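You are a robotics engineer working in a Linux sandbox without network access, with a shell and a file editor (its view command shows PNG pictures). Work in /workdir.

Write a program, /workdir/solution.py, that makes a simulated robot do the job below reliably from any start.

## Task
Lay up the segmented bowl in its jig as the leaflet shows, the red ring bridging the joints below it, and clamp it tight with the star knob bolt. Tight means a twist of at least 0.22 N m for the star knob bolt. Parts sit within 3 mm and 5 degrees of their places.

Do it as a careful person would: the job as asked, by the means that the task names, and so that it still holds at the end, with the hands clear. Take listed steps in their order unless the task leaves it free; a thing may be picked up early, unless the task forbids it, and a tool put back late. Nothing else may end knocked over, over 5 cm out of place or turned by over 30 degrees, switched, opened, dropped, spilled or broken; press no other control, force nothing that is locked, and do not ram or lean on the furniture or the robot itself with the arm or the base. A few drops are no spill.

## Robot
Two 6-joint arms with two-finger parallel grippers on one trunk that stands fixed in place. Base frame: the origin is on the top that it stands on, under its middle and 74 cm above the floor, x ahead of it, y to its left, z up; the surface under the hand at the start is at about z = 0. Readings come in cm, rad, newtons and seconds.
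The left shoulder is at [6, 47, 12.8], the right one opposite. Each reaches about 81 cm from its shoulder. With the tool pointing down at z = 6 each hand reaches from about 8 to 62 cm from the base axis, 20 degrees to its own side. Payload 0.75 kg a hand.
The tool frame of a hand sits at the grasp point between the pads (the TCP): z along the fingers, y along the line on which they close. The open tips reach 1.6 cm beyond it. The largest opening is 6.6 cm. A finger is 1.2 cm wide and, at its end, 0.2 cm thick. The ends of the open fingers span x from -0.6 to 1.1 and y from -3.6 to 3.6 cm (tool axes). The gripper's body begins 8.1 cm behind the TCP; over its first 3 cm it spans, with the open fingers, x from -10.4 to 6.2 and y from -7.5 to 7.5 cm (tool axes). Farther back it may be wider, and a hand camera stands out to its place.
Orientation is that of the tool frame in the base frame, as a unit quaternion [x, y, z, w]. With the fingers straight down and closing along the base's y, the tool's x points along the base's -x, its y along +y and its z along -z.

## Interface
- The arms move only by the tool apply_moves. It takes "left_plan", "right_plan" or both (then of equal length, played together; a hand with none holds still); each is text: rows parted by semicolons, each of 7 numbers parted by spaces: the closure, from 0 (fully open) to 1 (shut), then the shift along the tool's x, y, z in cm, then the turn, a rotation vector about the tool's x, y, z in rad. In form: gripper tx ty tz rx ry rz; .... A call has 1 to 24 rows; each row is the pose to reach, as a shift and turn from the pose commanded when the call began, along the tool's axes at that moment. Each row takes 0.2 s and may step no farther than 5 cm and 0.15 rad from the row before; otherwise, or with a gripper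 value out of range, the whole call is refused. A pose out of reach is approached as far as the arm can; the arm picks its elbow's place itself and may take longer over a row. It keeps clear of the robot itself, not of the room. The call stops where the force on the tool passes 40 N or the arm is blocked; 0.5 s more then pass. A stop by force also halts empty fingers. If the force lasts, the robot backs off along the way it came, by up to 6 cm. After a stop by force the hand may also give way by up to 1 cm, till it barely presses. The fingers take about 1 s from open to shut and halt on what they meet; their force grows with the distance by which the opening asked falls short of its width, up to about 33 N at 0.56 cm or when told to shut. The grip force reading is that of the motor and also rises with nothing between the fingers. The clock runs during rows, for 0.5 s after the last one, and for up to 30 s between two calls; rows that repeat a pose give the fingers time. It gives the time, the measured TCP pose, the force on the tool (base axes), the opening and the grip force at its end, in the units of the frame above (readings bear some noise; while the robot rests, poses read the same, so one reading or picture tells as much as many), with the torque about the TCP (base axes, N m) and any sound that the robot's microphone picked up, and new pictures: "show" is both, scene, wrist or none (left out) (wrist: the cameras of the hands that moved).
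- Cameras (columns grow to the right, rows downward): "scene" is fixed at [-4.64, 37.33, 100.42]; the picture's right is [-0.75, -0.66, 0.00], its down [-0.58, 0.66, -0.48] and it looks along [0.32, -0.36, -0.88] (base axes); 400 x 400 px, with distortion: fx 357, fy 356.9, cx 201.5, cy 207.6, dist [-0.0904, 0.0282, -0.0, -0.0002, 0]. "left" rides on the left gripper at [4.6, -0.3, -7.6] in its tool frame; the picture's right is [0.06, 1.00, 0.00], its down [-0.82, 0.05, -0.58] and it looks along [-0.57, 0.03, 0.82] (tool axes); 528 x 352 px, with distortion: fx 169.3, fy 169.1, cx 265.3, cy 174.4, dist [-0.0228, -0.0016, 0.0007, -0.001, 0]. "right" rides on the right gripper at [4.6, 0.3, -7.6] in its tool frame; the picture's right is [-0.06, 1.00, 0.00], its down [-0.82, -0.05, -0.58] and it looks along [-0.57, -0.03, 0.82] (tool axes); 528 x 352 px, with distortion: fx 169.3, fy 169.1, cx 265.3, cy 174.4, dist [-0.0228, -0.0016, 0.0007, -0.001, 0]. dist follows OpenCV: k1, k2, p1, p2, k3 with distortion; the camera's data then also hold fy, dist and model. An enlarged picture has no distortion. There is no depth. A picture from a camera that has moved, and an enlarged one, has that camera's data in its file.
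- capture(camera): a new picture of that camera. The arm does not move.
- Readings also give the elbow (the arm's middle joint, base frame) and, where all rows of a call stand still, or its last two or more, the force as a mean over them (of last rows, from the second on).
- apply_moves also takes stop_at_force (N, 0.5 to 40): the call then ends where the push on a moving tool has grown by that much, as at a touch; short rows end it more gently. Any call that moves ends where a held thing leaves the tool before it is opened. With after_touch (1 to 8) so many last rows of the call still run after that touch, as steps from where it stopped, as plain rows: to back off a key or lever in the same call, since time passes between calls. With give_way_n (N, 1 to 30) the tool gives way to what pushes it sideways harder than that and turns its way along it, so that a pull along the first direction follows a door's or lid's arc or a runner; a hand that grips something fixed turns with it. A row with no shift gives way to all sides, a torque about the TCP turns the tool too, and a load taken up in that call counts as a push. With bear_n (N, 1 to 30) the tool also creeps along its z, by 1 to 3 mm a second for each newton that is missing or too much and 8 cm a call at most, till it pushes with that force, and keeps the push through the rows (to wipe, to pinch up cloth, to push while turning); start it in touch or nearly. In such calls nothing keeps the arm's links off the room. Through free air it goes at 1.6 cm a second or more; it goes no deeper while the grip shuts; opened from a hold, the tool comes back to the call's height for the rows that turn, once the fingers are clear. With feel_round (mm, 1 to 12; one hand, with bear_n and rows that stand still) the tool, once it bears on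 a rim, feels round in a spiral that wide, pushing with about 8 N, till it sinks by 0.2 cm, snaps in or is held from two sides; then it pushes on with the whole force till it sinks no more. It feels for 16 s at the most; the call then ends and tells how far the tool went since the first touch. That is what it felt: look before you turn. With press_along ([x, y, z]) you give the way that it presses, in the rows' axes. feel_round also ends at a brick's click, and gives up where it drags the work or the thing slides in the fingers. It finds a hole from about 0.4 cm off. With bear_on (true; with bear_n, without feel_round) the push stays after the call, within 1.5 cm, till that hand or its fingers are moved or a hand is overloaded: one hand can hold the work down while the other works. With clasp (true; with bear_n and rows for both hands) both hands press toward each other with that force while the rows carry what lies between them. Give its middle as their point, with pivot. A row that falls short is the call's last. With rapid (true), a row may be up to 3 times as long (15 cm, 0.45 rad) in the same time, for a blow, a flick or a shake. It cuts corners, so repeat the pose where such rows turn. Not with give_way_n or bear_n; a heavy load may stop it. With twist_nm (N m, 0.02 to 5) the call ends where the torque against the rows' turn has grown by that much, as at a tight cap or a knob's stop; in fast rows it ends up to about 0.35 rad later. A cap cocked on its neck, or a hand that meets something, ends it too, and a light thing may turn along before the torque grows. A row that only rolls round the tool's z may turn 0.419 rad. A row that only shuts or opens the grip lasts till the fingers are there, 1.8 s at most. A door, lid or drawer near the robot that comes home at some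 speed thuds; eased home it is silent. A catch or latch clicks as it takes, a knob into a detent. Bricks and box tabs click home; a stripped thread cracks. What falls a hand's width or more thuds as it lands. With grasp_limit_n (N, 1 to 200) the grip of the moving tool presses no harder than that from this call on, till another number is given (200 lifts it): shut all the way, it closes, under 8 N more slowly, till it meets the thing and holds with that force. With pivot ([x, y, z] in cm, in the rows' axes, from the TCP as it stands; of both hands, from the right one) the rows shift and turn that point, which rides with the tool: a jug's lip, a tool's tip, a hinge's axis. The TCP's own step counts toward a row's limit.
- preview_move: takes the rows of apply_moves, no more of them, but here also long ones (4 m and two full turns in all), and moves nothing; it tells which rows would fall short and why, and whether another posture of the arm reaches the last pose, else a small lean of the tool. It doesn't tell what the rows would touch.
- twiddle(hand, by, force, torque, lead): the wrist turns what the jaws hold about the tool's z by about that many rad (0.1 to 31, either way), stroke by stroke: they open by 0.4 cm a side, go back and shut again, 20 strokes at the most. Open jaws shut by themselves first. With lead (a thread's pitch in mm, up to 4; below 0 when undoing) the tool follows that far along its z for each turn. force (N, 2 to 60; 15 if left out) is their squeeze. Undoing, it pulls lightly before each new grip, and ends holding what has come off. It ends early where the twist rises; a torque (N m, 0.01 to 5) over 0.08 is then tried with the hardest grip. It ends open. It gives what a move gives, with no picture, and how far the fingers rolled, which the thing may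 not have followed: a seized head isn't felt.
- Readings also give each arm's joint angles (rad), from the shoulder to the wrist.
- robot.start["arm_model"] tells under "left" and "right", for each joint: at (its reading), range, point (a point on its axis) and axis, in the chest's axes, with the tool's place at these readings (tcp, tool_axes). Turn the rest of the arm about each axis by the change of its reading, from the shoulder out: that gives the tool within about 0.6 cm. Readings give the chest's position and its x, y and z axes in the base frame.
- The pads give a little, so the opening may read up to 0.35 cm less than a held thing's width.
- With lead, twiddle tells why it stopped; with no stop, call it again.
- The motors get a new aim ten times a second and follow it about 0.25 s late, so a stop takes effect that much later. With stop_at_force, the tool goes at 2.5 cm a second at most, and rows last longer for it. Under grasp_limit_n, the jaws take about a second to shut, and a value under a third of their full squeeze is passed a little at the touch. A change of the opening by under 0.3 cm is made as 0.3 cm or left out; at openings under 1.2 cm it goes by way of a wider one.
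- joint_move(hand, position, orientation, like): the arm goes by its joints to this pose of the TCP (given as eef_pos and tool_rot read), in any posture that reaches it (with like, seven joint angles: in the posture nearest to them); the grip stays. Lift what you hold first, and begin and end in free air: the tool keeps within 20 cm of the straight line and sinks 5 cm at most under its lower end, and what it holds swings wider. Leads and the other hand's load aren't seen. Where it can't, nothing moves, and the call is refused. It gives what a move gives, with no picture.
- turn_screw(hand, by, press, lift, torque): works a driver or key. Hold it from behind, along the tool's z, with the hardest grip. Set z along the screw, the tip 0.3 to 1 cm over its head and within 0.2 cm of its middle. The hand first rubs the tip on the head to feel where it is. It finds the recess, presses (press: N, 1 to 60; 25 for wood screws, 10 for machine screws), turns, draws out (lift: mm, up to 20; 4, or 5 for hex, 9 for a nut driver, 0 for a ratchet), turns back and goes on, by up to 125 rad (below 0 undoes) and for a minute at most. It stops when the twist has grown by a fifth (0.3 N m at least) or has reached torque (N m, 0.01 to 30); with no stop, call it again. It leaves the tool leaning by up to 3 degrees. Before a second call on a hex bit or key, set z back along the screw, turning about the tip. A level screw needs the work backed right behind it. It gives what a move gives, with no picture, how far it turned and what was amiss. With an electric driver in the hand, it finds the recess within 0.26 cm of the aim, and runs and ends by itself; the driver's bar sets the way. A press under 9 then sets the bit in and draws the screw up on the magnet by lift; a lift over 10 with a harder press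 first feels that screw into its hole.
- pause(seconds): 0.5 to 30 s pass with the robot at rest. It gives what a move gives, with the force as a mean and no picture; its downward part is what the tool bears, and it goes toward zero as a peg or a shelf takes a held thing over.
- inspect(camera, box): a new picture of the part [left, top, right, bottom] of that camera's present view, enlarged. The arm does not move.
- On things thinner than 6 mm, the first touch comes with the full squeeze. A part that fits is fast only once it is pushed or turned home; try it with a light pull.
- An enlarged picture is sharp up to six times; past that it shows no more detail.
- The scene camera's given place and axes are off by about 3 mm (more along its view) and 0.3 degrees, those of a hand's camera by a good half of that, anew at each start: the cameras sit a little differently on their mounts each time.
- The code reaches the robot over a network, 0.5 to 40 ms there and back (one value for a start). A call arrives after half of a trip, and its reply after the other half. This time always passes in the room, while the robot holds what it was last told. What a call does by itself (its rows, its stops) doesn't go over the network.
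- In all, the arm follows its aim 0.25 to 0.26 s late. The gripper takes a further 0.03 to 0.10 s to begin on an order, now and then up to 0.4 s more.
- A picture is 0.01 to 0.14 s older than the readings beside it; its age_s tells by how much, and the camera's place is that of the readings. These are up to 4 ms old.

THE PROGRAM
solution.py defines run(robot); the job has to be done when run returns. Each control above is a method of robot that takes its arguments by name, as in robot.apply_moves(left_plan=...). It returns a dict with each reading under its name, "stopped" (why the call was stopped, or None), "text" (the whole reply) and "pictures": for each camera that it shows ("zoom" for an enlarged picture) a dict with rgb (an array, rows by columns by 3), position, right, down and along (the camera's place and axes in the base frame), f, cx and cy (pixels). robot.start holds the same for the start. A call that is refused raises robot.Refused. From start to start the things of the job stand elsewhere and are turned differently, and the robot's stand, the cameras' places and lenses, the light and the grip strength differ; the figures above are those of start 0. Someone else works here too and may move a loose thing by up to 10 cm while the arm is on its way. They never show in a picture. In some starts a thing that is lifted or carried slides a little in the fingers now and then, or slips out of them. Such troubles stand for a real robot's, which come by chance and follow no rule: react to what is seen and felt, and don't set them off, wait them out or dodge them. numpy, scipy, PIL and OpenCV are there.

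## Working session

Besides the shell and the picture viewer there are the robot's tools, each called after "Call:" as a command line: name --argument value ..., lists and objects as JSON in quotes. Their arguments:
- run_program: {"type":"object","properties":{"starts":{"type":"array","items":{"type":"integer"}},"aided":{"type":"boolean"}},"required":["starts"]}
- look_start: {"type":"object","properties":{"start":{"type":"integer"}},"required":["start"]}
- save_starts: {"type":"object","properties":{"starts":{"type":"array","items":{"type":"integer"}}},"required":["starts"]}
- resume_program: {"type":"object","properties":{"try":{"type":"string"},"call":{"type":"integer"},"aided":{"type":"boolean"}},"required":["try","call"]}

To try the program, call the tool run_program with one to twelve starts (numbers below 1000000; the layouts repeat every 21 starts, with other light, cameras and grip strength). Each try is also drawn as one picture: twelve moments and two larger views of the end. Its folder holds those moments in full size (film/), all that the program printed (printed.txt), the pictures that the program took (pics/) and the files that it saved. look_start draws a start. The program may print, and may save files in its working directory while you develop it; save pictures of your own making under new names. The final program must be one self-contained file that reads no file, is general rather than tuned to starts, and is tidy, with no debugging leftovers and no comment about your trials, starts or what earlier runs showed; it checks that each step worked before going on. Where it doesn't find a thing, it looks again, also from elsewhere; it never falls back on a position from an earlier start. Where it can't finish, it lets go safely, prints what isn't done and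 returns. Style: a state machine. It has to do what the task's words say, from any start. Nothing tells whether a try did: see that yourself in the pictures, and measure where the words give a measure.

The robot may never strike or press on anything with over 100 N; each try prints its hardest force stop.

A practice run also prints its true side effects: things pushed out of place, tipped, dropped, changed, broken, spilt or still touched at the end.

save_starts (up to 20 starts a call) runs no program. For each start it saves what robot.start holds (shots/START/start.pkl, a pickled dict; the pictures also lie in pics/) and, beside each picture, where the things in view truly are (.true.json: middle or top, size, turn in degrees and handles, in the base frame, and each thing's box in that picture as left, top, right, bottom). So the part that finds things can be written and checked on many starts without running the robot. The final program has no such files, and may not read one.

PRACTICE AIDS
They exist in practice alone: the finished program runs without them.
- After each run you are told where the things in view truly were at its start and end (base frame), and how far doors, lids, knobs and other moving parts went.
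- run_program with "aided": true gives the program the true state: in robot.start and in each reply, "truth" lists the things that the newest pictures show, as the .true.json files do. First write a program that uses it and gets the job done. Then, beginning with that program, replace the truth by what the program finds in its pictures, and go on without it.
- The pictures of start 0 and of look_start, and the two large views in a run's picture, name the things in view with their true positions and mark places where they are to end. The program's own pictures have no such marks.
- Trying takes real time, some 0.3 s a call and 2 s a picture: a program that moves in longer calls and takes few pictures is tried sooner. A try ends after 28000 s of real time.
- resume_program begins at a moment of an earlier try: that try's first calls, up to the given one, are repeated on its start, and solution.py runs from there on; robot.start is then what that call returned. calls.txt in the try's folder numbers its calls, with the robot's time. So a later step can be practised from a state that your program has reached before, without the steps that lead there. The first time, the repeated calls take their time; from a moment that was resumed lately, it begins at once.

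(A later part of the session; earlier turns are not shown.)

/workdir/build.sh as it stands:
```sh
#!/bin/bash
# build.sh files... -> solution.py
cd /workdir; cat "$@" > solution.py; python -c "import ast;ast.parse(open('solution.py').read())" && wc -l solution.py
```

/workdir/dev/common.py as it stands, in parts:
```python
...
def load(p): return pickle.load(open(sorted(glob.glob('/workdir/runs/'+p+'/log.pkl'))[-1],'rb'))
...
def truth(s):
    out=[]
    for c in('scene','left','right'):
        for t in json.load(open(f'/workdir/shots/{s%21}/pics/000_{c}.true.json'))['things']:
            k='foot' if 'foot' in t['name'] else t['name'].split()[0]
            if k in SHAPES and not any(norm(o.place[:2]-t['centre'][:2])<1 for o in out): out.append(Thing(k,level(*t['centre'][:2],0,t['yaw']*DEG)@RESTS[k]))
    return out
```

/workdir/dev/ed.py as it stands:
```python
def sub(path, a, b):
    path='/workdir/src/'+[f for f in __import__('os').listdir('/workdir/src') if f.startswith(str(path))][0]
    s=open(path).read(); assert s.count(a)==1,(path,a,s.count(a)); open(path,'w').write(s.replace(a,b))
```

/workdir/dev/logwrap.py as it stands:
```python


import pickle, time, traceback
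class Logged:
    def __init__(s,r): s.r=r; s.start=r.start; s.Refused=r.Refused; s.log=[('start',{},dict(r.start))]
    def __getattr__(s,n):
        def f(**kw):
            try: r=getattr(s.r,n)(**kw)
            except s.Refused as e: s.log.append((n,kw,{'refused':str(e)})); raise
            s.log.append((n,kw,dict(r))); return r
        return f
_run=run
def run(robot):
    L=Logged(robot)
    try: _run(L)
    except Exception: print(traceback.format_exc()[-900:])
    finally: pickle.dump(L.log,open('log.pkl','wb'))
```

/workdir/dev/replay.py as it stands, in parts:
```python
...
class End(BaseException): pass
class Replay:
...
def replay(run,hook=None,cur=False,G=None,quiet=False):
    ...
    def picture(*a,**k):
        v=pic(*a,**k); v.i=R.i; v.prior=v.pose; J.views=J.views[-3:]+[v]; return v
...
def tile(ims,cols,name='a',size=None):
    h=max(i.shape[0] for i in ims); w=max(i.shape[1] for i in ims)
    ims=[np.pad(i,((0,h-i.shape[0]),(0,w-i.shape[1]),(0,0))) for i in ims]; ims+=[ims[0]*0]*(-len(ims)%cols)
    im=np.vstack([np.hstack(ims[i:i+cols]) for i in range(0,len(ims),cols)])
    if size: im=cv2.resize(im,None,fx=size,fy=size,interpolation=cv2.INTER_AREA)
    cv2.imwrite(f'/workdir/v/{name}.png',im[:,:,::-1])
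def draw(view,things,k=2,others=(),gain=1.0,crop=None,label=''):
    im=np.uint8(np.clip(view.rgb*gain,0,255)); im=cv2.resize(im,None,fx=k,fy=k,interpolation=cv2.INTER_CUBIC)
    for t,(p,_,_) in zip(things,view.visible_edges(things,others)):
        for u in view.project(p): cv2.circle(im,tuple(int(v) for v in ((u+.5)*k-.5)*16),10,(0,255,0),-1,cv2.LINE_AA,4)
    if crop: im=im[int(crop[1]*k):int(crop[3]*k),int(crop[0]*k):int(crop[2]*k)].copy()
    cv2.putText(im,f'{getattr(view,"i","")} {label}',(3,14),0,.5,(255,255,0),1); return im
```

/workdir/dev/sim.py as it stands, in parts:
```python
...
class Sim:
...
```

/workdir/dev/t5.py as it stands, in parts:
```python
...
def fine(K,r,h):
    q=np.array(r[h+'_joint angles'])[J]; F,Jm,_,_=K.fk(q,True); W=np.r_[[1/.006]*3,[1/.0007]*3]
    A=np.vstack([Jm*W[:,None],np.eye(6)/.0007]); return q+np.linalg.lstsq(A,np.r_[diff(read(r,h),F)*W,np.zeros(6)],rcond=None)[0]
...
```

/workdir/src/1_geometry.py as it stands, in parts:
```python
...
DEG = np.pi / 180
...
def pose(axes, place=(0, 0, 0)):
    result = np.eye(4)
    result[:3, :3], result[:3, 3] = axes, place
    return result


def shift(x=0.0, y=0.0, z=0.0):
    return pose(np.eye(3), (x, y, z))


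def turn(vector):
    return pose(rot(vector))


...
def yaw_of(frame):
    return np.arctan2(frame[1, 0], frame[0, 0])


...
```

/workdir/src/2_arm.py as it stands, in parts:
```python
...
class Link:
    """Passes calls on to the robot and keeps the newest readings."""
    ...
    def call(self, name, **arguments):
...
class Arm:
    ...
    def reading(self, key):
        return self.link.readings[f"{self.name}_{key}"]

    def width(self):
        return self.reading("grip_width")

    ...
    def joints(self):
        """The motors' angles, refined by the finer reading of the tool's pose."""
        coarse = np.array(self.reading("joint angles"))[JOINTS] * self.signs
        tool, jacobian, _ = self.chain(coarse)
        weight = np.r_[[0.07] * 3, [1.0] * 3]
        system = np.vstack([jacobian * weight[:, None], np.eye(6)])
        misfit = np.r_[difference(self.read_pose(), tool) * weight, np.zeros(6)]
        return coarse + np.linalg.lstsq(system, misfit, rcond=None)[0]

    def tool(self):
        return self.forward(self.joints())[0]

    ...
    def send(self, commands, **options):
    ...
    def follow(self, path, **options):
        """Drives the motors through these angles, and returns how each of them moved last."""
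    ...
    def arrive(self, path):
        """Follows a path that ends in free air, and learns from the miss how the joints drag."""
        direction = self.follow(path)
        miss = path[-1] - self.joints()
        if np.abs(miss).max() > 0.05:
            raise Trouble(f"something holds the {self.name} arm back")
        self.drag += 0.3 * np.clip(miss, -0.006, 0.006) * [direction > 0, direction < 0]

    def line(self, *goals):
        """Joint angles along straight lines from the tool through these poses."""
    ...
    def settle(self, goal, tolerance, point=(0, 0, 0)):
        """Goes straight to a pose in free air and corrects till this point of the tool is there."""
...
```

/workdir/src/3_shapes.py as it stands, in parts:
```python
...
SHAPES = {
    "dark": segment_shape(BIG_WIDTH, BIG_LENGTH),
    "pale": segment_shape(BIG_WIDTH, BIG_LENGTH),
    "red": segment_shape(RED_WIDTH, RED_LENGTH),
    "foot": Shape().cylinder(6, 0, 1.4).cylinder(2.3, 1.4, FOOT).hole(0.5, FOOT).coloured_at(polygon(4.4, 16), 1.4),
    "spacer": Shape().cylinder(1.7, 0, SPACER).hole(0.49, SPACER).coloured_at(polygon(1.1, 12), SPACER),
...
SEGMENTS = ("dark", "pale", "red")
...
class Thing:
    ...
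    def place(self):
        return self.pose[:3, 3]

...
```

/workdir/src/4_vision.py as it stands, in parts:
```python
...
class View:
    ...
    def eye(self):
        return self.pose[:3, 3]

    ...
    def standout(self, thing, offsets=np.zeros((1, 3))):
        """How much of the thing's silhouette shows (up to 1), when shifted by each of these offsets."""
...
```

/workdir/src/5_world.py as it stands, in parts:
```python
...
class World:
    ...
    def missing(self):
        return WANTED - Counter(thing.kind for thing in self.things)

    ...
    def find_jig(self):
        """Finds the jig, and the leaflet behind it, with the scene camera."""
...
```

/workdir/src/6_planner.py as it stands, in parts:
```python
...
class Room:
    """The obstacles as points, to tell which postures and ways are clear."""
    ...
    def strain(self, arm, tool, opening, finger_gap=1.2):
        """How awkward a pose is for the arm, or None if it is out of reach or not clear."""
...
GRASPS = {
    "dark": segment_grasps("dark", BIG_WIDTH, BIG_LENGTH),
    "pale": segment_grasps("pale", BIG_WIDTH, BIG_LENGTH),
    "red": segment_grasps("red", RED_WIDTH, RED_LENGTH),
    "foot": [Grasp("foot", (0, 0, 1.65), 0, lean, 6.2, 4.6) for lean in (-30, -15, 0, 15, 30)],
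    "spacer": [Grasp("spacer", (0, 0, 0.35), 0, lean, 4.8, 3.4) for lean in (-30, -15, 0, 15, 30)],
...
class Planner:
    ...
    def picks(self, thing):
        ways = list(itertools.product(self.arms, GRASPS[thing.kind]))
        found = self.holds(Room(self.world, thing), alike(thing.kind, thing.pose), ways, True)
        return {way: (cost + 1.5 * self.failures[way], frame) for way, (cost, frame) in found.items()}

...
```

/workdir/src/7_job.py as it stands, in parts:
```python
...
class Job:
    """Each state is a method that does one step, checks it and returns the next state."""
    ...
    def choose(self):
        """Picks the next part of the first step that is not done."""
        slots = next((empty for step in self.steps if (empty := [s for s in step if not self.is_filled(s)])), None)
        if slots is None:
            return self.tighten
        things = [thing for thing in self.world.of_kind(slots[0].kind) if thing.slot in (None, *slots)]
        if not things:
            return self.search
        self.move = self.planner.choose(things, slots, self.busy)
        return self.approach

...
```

```bash
cd /workdir/dev && cat > r1.py <<'EOF'
from replay import *
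G={}; ims=[]
def hook(J,n,i0):
    m=J.move; d=G['difference']; inv=np.linalg.inv; S=np.array([10,10,10,57.3,57.3,57.3]); r=J.link.readings
    if n=='survey': print('survey',dict(J.world.missing()),[(t.kind,t.place[:2].round().tolist(),round(float(t.merit),2)) for t in J.world.things if t.merit<.85]); return
    if not m or n=='choose': return
    v=J.views[-1]; t=m.thing; s=f'{J.R.i:4d} {n:9s}{t.kind:6s}{m.arm.name[0]} '
    if n in('approach','carry','check') and v.i>i0:
        s+=f'sup {v.support.get(t) or 0:.2f} jig {v.support.get(J.world.jig) or 0:.2f} cam {d(v.pose,v.prior)*S} '
        ims.append(draw(v,[J.world.jig,*J.world.things],2,crop=(120,60,410,320),label=n,gain=1.3))
    if n=='approach': s+=f'stand {v.standout(t)[0]:.2f}'
    if n=='grip': s+=f'w {m.arm.width()} {d(t.in_hand,m.grasp.in_hand)*S if t.in_hand is not None else ""}'
    if n=='carry': s+=f'inhand {d(t.in_hand,m.grasp.in_hand)*S}'
    if n=='seat': s+=f'calls {J.R.i-i0} at {d(inv(m.target)@m.arm.tool()@t.in_hand,np.eye(4))*S} F {r[m.arm.name+"_wrist_force"]}'
    if n=='check': s+=f'off {d(inv(m.target)@t.pose,np.eye(4))*S}'
    print(s)
J=replay(sys.argv[1],hook,G=G)
a,b=(int(x) for x in sys.argv[2:4]) if len(sys.argv)>2 else (0,9)
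tile(ims[a:b],3,size=.8)
EOF
python r1.py 012_start2 0 6; python - <<'EOF'
import pickle
L=pickle.load(open('/workdir/runs/012_start2/log.pkl','rb'))
for n,k,r in L[-3:]: print(n,r['left_grip_width'],r['left_grip_force'],r['left_eef_pos'],r['stopped'],[x for x in r if 'sound' in x or 'heard' in x])
print(L[-1][2]['text'][:900])
EOF
```

```text
survey {} [('bolt', [46.0, -24.0], 0.76)]
  43 approach dark  r sup 1.00 jig 0.00 cam [ 0.09  0.19  0.46  0.03  0.06 -0.01] stand 0.93
  47 grip     dark  r w 3.28 [ 0.34  0.   -0.68 -0.01  0.12 -0.13]
  49 carry    dark  r sup 0.00 jig 0.98 cam [ 0.5   0.09 -0.52 -0.11  0.12 -0.04] inhand [ 0.09 -0.24 -1.15 -0.15  0.23 -0.02]
  53 seat     dark  r calls 4 at [ 0.63  0.28 -0.53  0.08 -0.05  0.1 ] F [-3.1, -4.4, 0.7]
  55 release  dark  r 
  56 check    dark  r sup 1.00 jig 0.99 cam [ 0.05 -0.    0.19 -0.01  0.   -0.04] off [ 0.28  0.22 -0.75  0.27 -0.08  0.36]
  58 approach dark  r sup 1.00 jig 0.93 cam [-0.2   0.04  0.39 -0.1   0.12  0.03] stand 0.89
  62 grip     dark  r w 3.28 [-0.62  0.   -1.49 -0.11 -0.12  0.09]
  64 carry    dark  r sup 0.00 jig 0.96 cam [-0.28  0.1  -0.3  -0.1  -0.11 -0.05] inhand [-0.61 -0.21 -1.44 -0.19  0.    0.01]
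  70 seat     dark  r calls 6 at [-0.2   1.7  -0.52 -0.11  0.13 -0.09] F [2.4, 1.3, -1.4]
  72 release  dark  r 
  73 check    dark  r sup 0.77 jig 0.92 cam [-0.17  0.34  0.   -0.09 -0.   -0.03] off [-0.2   1.94 -0.54 -0.08  0.08  0.07]
  75 approach dark  r sup 0.89 jig 0.96 cam [-0.13 -0.38 -0.09 -0.06  0.01 -0.03] stand 0.93
  79 grip     dark  r w 3.28 [ 1.32  0.   -0.96 -0.    0.1   0.06]
  81 carry    dark  r sup 0.00 jig 0.94 cam [-0.06 -0.26  0.12 -0.05 -0.07 -0.05] inhand [ 0.3  -0.23 -1.15  0.17  0.84 -0.35]
  89 seat     dark  r calls 8 at [ 0.66 -0.19  0.26 -0.37  0.26 -0.14] F [3.3, 2.3, -0.6]
  91 release  dark  r 
  92 check    dark  r sup 0.94 jig 0.91 cam [ 0.02 -0.21  0.19 -0.02  0.02 -0.01] off [ 0.49 -0.51  0.16 -0.11  0.29 -0.08]
  94 approach dark  r sup 1.00 jig 0.95 cam [-0.18  0.34  0.2   0.03 -0.02  0.02] stand 0.92
  98 grip     dark  r w 3.28 [ 0.37  0.   -1.44 -0.02  0.26 -0.1 ]
 100 carry    dark  r sup 0.00 jig 0.95 cam [ 0.25 -0.13  0.03 -0.07 -0.01  0.08] inhand [ 0.44 -0.06 -1.45 -0.21 -0.07  0.23]
 105 seat     dark  r calls 5 at [ 0.83 -0.16 -0.07  0.16  0.25  0.06] F [1.5, 2.3, -0.7]
 107 release  dark  r 
 108 check    dark  r sup 0.96 jig 0.95 cam [ 0.   -0.12  0.3  -0.04  0.04  0.03] off [ 0.97 -0.47 -0.09  0.29  0.23 -0.13]
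 111 approach dark  l sup 0.14 jig 0.00 cam [-0.71  0.21 -0.03  0.04  0.01  0.07] stand -0.04
 114 approach dark  l sup 1.00 jig 0.00 cam [-0.1   0.71  0.39 -0.01 -0.12  0.02] stand 0.99
 119 grip     dark  l w 0.35 [ 0.33  0.   -0.65  0.07  0.11  0.16]
grip: the left arm stopped (stopped in row 3 (left hand): the held thing left the tool; the commanded pose is now the measured one)
 119 recover  dark  l 
apply_moves 6.59 0.1 [5.21, 22.76, 2.22] None []
apply_moves 5.58 30.0 [5.13, 22.72, 2.24] None []
apply_moves 0.35 0.1 [5.05, 22.72, 5.68] stopped in row 3 (left hand): the held thing left the tool; the commanded pose is now the measured one []
time: 185.7
left_eef_pos: [5.05, 22.72, 5.68]
left_tool_rot: [0.965, -0.016, -0.263, -0.009]
left_wrist_force: [-0.3, -1.1, -1.8]
left_wrist_torque: [-0.1, -0.01, 0.06]
left_grip_width: 0.35
left_grip_force: 0.1
left_joint angles: [1.216, -0.056, 0.0, 2.365, 0.543, 1.124, -2.271]
left_elbow: [7.51, 43.0, 43.09]
right_eef_pos: [22.58, -41.93, 23.87]
right_tool_rot: [0.01, 1.0, -0.014, 0.009]
right_wrist_force: [0.6, 0.3, 0.2]
right_wrist_torque: [-0.02, -0.07, 0.02]
right_grip_width: 4.8
right_grip_force: 0.0
right_joint angles: [0.333, -0.623, 0.0, 2.087, -0.033, 1.67, 0.349]
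right_elbow: [-5.99, -51.1, 40.61]
left joints allow a turn about the tool's z of: [0.698, -5.236]
chest position: [0.0, -0.0, 12.8]
chest axes: [[1.0, 0.0, 0.0], [0.0, 1.0, 0.0], [0.0, 0.0, 1.0]]
stopped in row 3 (left hand): the held thing left the tool; the commanded pose is now the measured one
```

View /workdir/v/a.png

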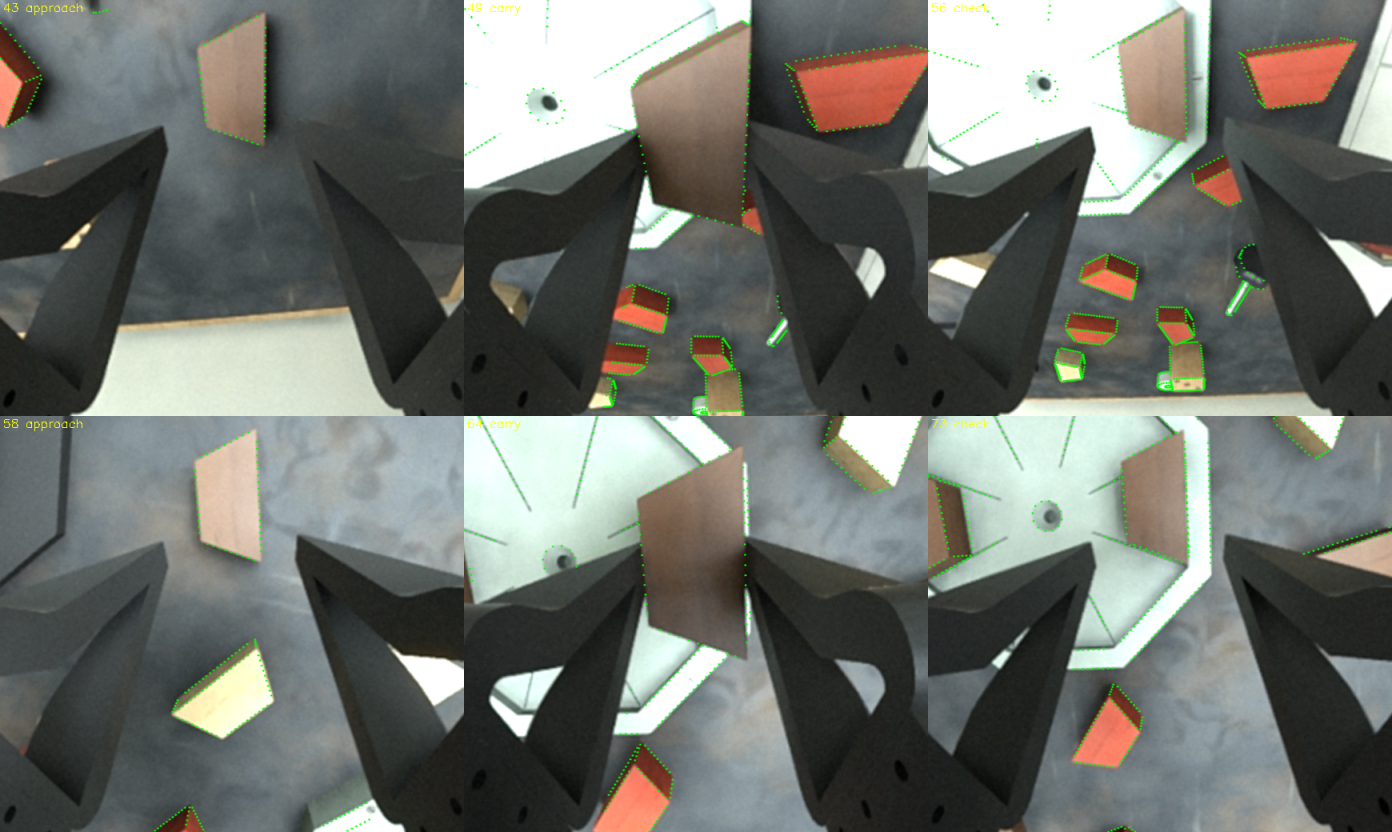

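```bash
cd /workdir
cd dev && cat > snap.py <<'EOF'
# snap.py RUN CALL : pickles the Job at the state boundary that ends at this call -> /workdir/dev/snap.pkl
from replay import *
G={}; N=int(sys.argv[2])
class P(pickle.Pickler):
    def persistent_id(s,o):
        t=type(o).__name__
        if isinstance(o,type) and G.get(o.__name__) is o and o.__name__ in('Arm','World','Thing','Slot','Planner','Move','Grasp','Shape'): return ('class',o.__name__)
        if t=='Link': return ('link',)
        if t=='Shape':
            for k,v in G['SHAPES'].items():
                if v is o: return ('shape',k)
    def reducer_override(s,o):
        if type(o).__name__=='Move': return (type(o),tuple(o))
        if type(o).__name__ in('Arm','World','Thing','Slot','Planner','Grasp','Shape'): return (object.__new__,(type(o),),{k:v for k,v in o.__dict__.items() if k!='picture'})
        return NotImplemented
def hook(J,n,i0):
    if J.R.i>=N:
        print('snap after',n,'at call',J.R.i)
        P(open('/workdir/dev/snap.pkl','wb')).dump({k:v for k,v in J.__dict__.items() if not callable(v) and k not in('R','views')}); raise End('done')
replay(sys.argv[1],hook,G=G)
EOF
cat > resume.py <<'EOF'


class U(pickle.Unpickler):
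    def persistent_load(s,p): return globals()[p[1]] if p[0]=='class' else s.link if p[0]=='link' else SHAPES[p[1]]
def restore(robot,path='/workdir/dev/snap.pkl'):
    u=U(open(path,'rb')); u.link=Link(robot); J=object.__new__(Job); J.__dict__.update(u.load()); return J
EOF
python snap.py 012_start2 108
cat > t25.py <<'EOF'
from common import *
from sim import Sim
for s in range(20):
    R=Sim(s); J=Job(R); W=J.world
    if W.find_jig() is None: continue
    W.things=truth(s); P=J.planner
    for t in W.things:
        p=P.picks(t)
        if not any(abs(g.in_hand[1,0])>.9 for a,g in p) and t.kind in SEGMENTS:
            room=Room(W,t); out=[]
            for roll in(8,-8,15,-15,22,-22):
                T=t.pose@shift(z=.4)@turn(Y*roll*DEG)
                for a in J.arms:
                    for g in GRASPS[t.kind][:18]:
                        c=room.strain(a,T@inv(g.in_hand),4.8,.1)
                        if c is not None: out.append((roll,a.name[0],int(np.sqrt(max(g.cost-(0 if g.seats else .3),0))*40+.5)))
            print(s,t.kind,t.place[:2].round(),round(yaw_of(t.pose)/DEG),'end',len(p),out[:7])
EOF
python t25.py
```

```text
snap after check at call 108
END done
1 red [  8. -31.] -117 end 2 [(-15, 'r', 24), (-15, 'r', 12), (-15, 'r', 12), (-15, 'r', 24), (-22, 'r', 48), (-22, 'r', 36), (-22, 'r', 24)]
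2 dark [ 6. 23.] -3 end 3 [(15, 'l', 24), (15, 'l', 12), (22, 'l', 36), (22, 'l', 24), (22, 'l', 12), (22, 'l', 0), (22, 'l', 12)]
3 red [  8. -33.] 50 end 2 [(22, 'r', 0)]
4 pale [  7. -32.] 61 end 0 [(22, 'r', 12), (22, 'r', 24), (22, 'r', 36), (22, 'r', 24), (22, 'r', 12)]
4 red [10.  8.] 6 end 3 [(15, 'l', 24), (15, 'l', 12), (15, 'l', 12), (15, 'l', 24), (22, 'l', 48), (22, 'l', 36), (22, 'l', 24)]
4 red [  7. -23.] 174 end 5 [(-15, 'r', 24), (-15, 'r', 12), (-15, 'r', 0), (-15, 'r', 0), (-22, 'r', 24), (-22, 'r', 12), (-22, 'r', 0)]
5 dark [  7. -26.] 167 end 5 [(-15, 'r', 12), (-15, 'r', 0), (-15, 'r', 12), (-15, 'r', 24), (-15, 'r', 24), (-15, 'r', 12), (-22, 'r', 12)]
7 dark [ 3. 18.] -162 end 3 []
7 pale [  7. -24.] -174 end 5 [(-8, 'r', 24), (-15, 'r', 24), (-15, 'r', 12), (-15, 'r', 0), (-15, 'r', 0), (-22, 'r', 36), (-22, 'r', 24)]
7 red [11.  7.] -13 end 6 [(8, 'l', 48), (8, 'l', 36), (8, 'l', 24), (8, 'l', 24), (8, 'l', 36), (15, 'l', 48), (15, 'l', 36)]
8 red [ 14. -12.] -9 end 5 [(8, 'l', 36), (8, 'l', 36), (8, 'r', 36), (8, 'r', 24), (8, 'r', 12), (8, 'r', 0), (8, 'r', 12)]
8 red [13. 11.] -164 end 5 [(-8, 'l', 12), (-8, 'l', 0), (-8, 'l', 12), (-8, 'l', 24), (-8, 'l', 36), (-8, 'r', 48), (-8, 'r', 36)]
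11 red [ 21. -44.] -167 end 3 [(-8, 'r', 48), (-15, 'r', 24), (-15, 'r', 12), (-15, 'r', 0), (-15, 'r', 12), (-15, 'r', 24), (-15, 'r', 36)]
12 red [12. -5.] -14 end 5 [(8, 'l', 36), (8, 'l', 36), (15, 'l', 36), (15, 'l', 24), (15, 'l', 24), (15, 'l', 36), (15, 'r', 0)]
13 dark [  8. -27.] -162 end 5 [(-8, 'r', 24), (-8, 'r', 12), (-15, 'r', 24), (-15, 'r', 12), (-15, 'r', 0), (-15, 'r', 0), (-22, 'r', 36)]
13 red [48.  1.] -175 end 6 [(8, 'l', 12), (8, 'l', 24), (8, 'l', 36), (8, 'l', 48), (8, 'l', 36), (8, 'l', 24), (8, 'l', 12)]
14 dark [ 48. -15.] 4 end 5 [(-8, 'r', 36), (-8, 'r', 24), (-8, 'r', 12), (-8, 'r', 0), (-8, 'r', 12), (-8, 'r', 24), (-8, 'r', 12)]
15 pale [59. 21.] 142 end 2 [(8, 'l', 12), (8, 'l', 24), (15, 'l', 0), (15, 'l', 12), (15, 'l', 24), (15, 'l', 36), (15, 'l', 24)]
16 pale [ 20. -50.] 29 end 2 [(8, 'r', 36), (8, 'r', 24), (15, 'r', 12), (15, 'r', 24), (15, 'r', 36), (15, 'r', 24), (15, 'r', 12)]
16 red [29.  6.] -80 end 11 [(-8, 'l', 24), (-8, 'l', 24), (-15, 'l', 48), (-15, 'l', 36), (-15, 'l', 24), (-15, 'l', 12), (-15, 'l', 0)]
19 dark [ 56. -35.] 83 end 5 [(8, 'r', 48), (8, 'r', 36), (-8, 'r', 24), (-8, 'r', 12), (-8, 'r', 24), (15, 'r', 48), (-15, 'r', 24)]
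19 dark [44. -5.] 62 end 0 [(8, 'l', 24), (8, 'l', 12), (8, 'l', 24), (8, 'r', 24), (8, 'r', 12), (8, 'r', 12), (8, 'r', 24)]
19 red [14.  2.] -3 end 8 [(8, 'l', 24), (8, 'l', 12), (8, 'l', 12), (8, 'l', 24), (8, 'r', 24), (8, 'r', 24), (15, 'l', 48)]
```

```bash
cd /workdir/dev && python snap.py 012_start2 114 && cat > x1.py <<'EOF'
def _run(robot):
    J=restore(robot); t,a,g,src,_,_=J.move; goal=src@inv(g.in_hand)
    a.settle(goal@shift(z=-2.5),.15); a.follow(a.line(goal))
    def st(l): print(l,a.width(),a.reading('grip_force'),J.link.readings['time'])
    a.opening=0; a.send([a.command],grasp_limit_n=6); st('closed'); J.world.picture(a)
    for i in range(2): J.link.call('pause',seconds=2); st('wait')
    a.arrive(a.line(shift(z=1)@goal)); st('lift')
    for i in range(2): J.link.call('pause',seconds=3); st('wait')
    J.world.picture(a)
    a.follow(a.line(goal)); st('down')
    for f in(12,20,200):
        a.send([a.command],grasp_limit_n=f); st(f)
        for i in range(2): J.link.call('pause',seconds=1); st('wait')
EOF
cd .. && ./build.sh src/*.py dev/logwrap.py dev/resume.py dev/x1.py
```

```text
snap after approach at call 114
END done
1488 solution.py
```

Call:
resume_program --try "012_start2" --call 114

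```text
start 2: the program ran to its end; ended at 191 s after 8 calls; force stops 0; side effects: ring walnut is still touched; picture: runs/013_start2/film.png
truly, at the start (base frame, cm): dark segment middle [6.0, 22.8, 1.0], turned -3.0 degrees; pale segment middle [22.5, -48.4, 1.0], turned 171.0 degrees; dark segment middle [12.2, -2.7, 1.0], turned -74.0 degrees; pale segment middle [34.0, 34.1, 1.0], turned -145.0 degrees; dark segment middle [6.7, -26.7, 1.0], turned 103.0 degrees; pale segment middle [14.8, -13.7, 1.0], turned 161.0 degrees; dark segment middle [52.3, -40.5, 1.0], turned -6.0 degrees; pale segment middle [18.7, -24.5, 1.0], turned -130.0 degrees; red segment middle [32.8, -26.5, 1.0], turned -127.0 degrees; red segment middle [44.3, 2.3, 1.0], turned -50.0 degrees; red segment middle [28.9, 8.7, 1.0], turned -33.0 degrees; red segment middle [39.1, -37.0, 1.0], turned -163.0 degrees; red segment middle [28.6, 21.2, 1.0], turned 47.0 degrees; red segment middle [28.0, -37.5, 1.0], turned 74.0 degrees; red segment middle [44.3, -14.8, 1.0], turned 119.0 degrees; red segment middle [46.9, -7.4, 1.0], turned 95.0 degrees
truly, at the end (base frame, cm): dark segment middle [6.3, 22.8, 1.2], turned -3.0 degrees; pale segment middle [22.5, -48.4, 1.0], turned 171.0 degrees; dark segment middle [31.5, -14.0, 2.6], turned -90.0 degrees; pale segment middle [34.0, 34.1, 1.0], turned -145.0 degrees; dark segment middle [24.5, -7.0, 2.6], turned 180.0 degrees; pale segment middle [14.8, -13.7, 1.0], turned 161.0 degrees; dark segment middle [38.5, -6.9, 2.6], turned 0.0 degrees; pale segment middle [18.7, -24.5, 1.0], turned -130.0 degrees; red segment middle [32.8, -26.5, 1.0], turned -127.0 degrees; red segment middle [44.3, 2.3, 1.0],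 turned -50.0 degrees; red segment middle [28.9, 8.7, 1.0], turned -33.0 degrees; red segment middle [39.1, -37.0, 1.0], turned -163.0 degrees; red segment middle [28.6, 21.2, 1.0], turned 47.0 degrees; red segment middle [28.0, -37.5, 1.0], turned 74.0 degrees; red segment middle [44.3, -14.8, 1.0], turned 119.0 degrees; red segment middle [46.9, -7.4, 1.0], turned 95.0 degrees
closed 5.66 6.0 184.5
wait 5.66 6.3 187.1
wait 5.66 6.2 189.6
Traceback (most recent call last):
  File "solution.py", line 1467, in run
    try: _run(L)
         ~~~~^^^
  File "solution.py", line 1482, in _run
    a.arrive(a.line(shift(z=1)@goal)); st('lift')
    ~~~~~~~~^^^^^^^^^^^^^^^^^^^^^^^^^
  File "solution.py", line 318, in arrive
    direction = self.follow(path)
  File "solution.py", line 313, in follow
    self.send(commands[1:], **options)
    ~~~~~~~~~^^^^^^^^^^^^^^^^^^^^^^^^^
  File "solution.py", line 298, in send
    raise Trouble(f"the {self.name} arm stopped ({fault})")
<run_path>.Trouble: the left arm stopped (stopped in row 4 (left hand): the held thing left the tool; the commanded pose is now the measured one)
```

```bash
cd /workdir/dev && python - <<'EOF'
import pickle
from replay import *
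L=pickle.load(open('/workdir/runs/013_start2/log.pkl','rb'))
ims=[]
for n,k,r in L[1:]:
    if 'left_grip_width' in r: print(n,r['left_grip_width'],r['left_grip_force'],r['left_eef_pos'],r['left_wrist_force'],r['time'])
    if n=='capture': ims.append(cv2.resize(r['pictures']['left']['rgb'][60:300,130:400],None,fx=2,fy=2))
f=cv2.imread('/workdir/runs/013_start2/film.png')[:,:,::-1]; ims.append(f[600:,660:1260])
tile(ims,2)
EOF
```

```text
apply_moves 6.59 0.1 [6.6, 22.7, 4.57] [0.6, 0.1, 1.9] 180.3
apply_moves 6.59 0.1 [6.47, 22.61, 4.45] [-0.1, 0.9, 0.3] 181.6
apply_moves 6.59 0.1 [5.23, 22.73, 2.2] [0.8, 0.3, 1.1] 183.2
apply_moves 5.66 6.0 [5.14, 22.69, 2.21] [-0.1, 0.7, 1.3] 184.5
pause 5.66 6.3 [5.14, 22.69, 2.21] [-0.3, 1.6, 2.5] 187.1
pause 5.66 6.2 [5.13, 22.69, 2.21] [0.0, 0.9, 3.0] 189.6
apply_moves 5.23 7.8 [5.27, 22.64, 3.14] [-0.7, -0.8, -2.0] 190.7
```

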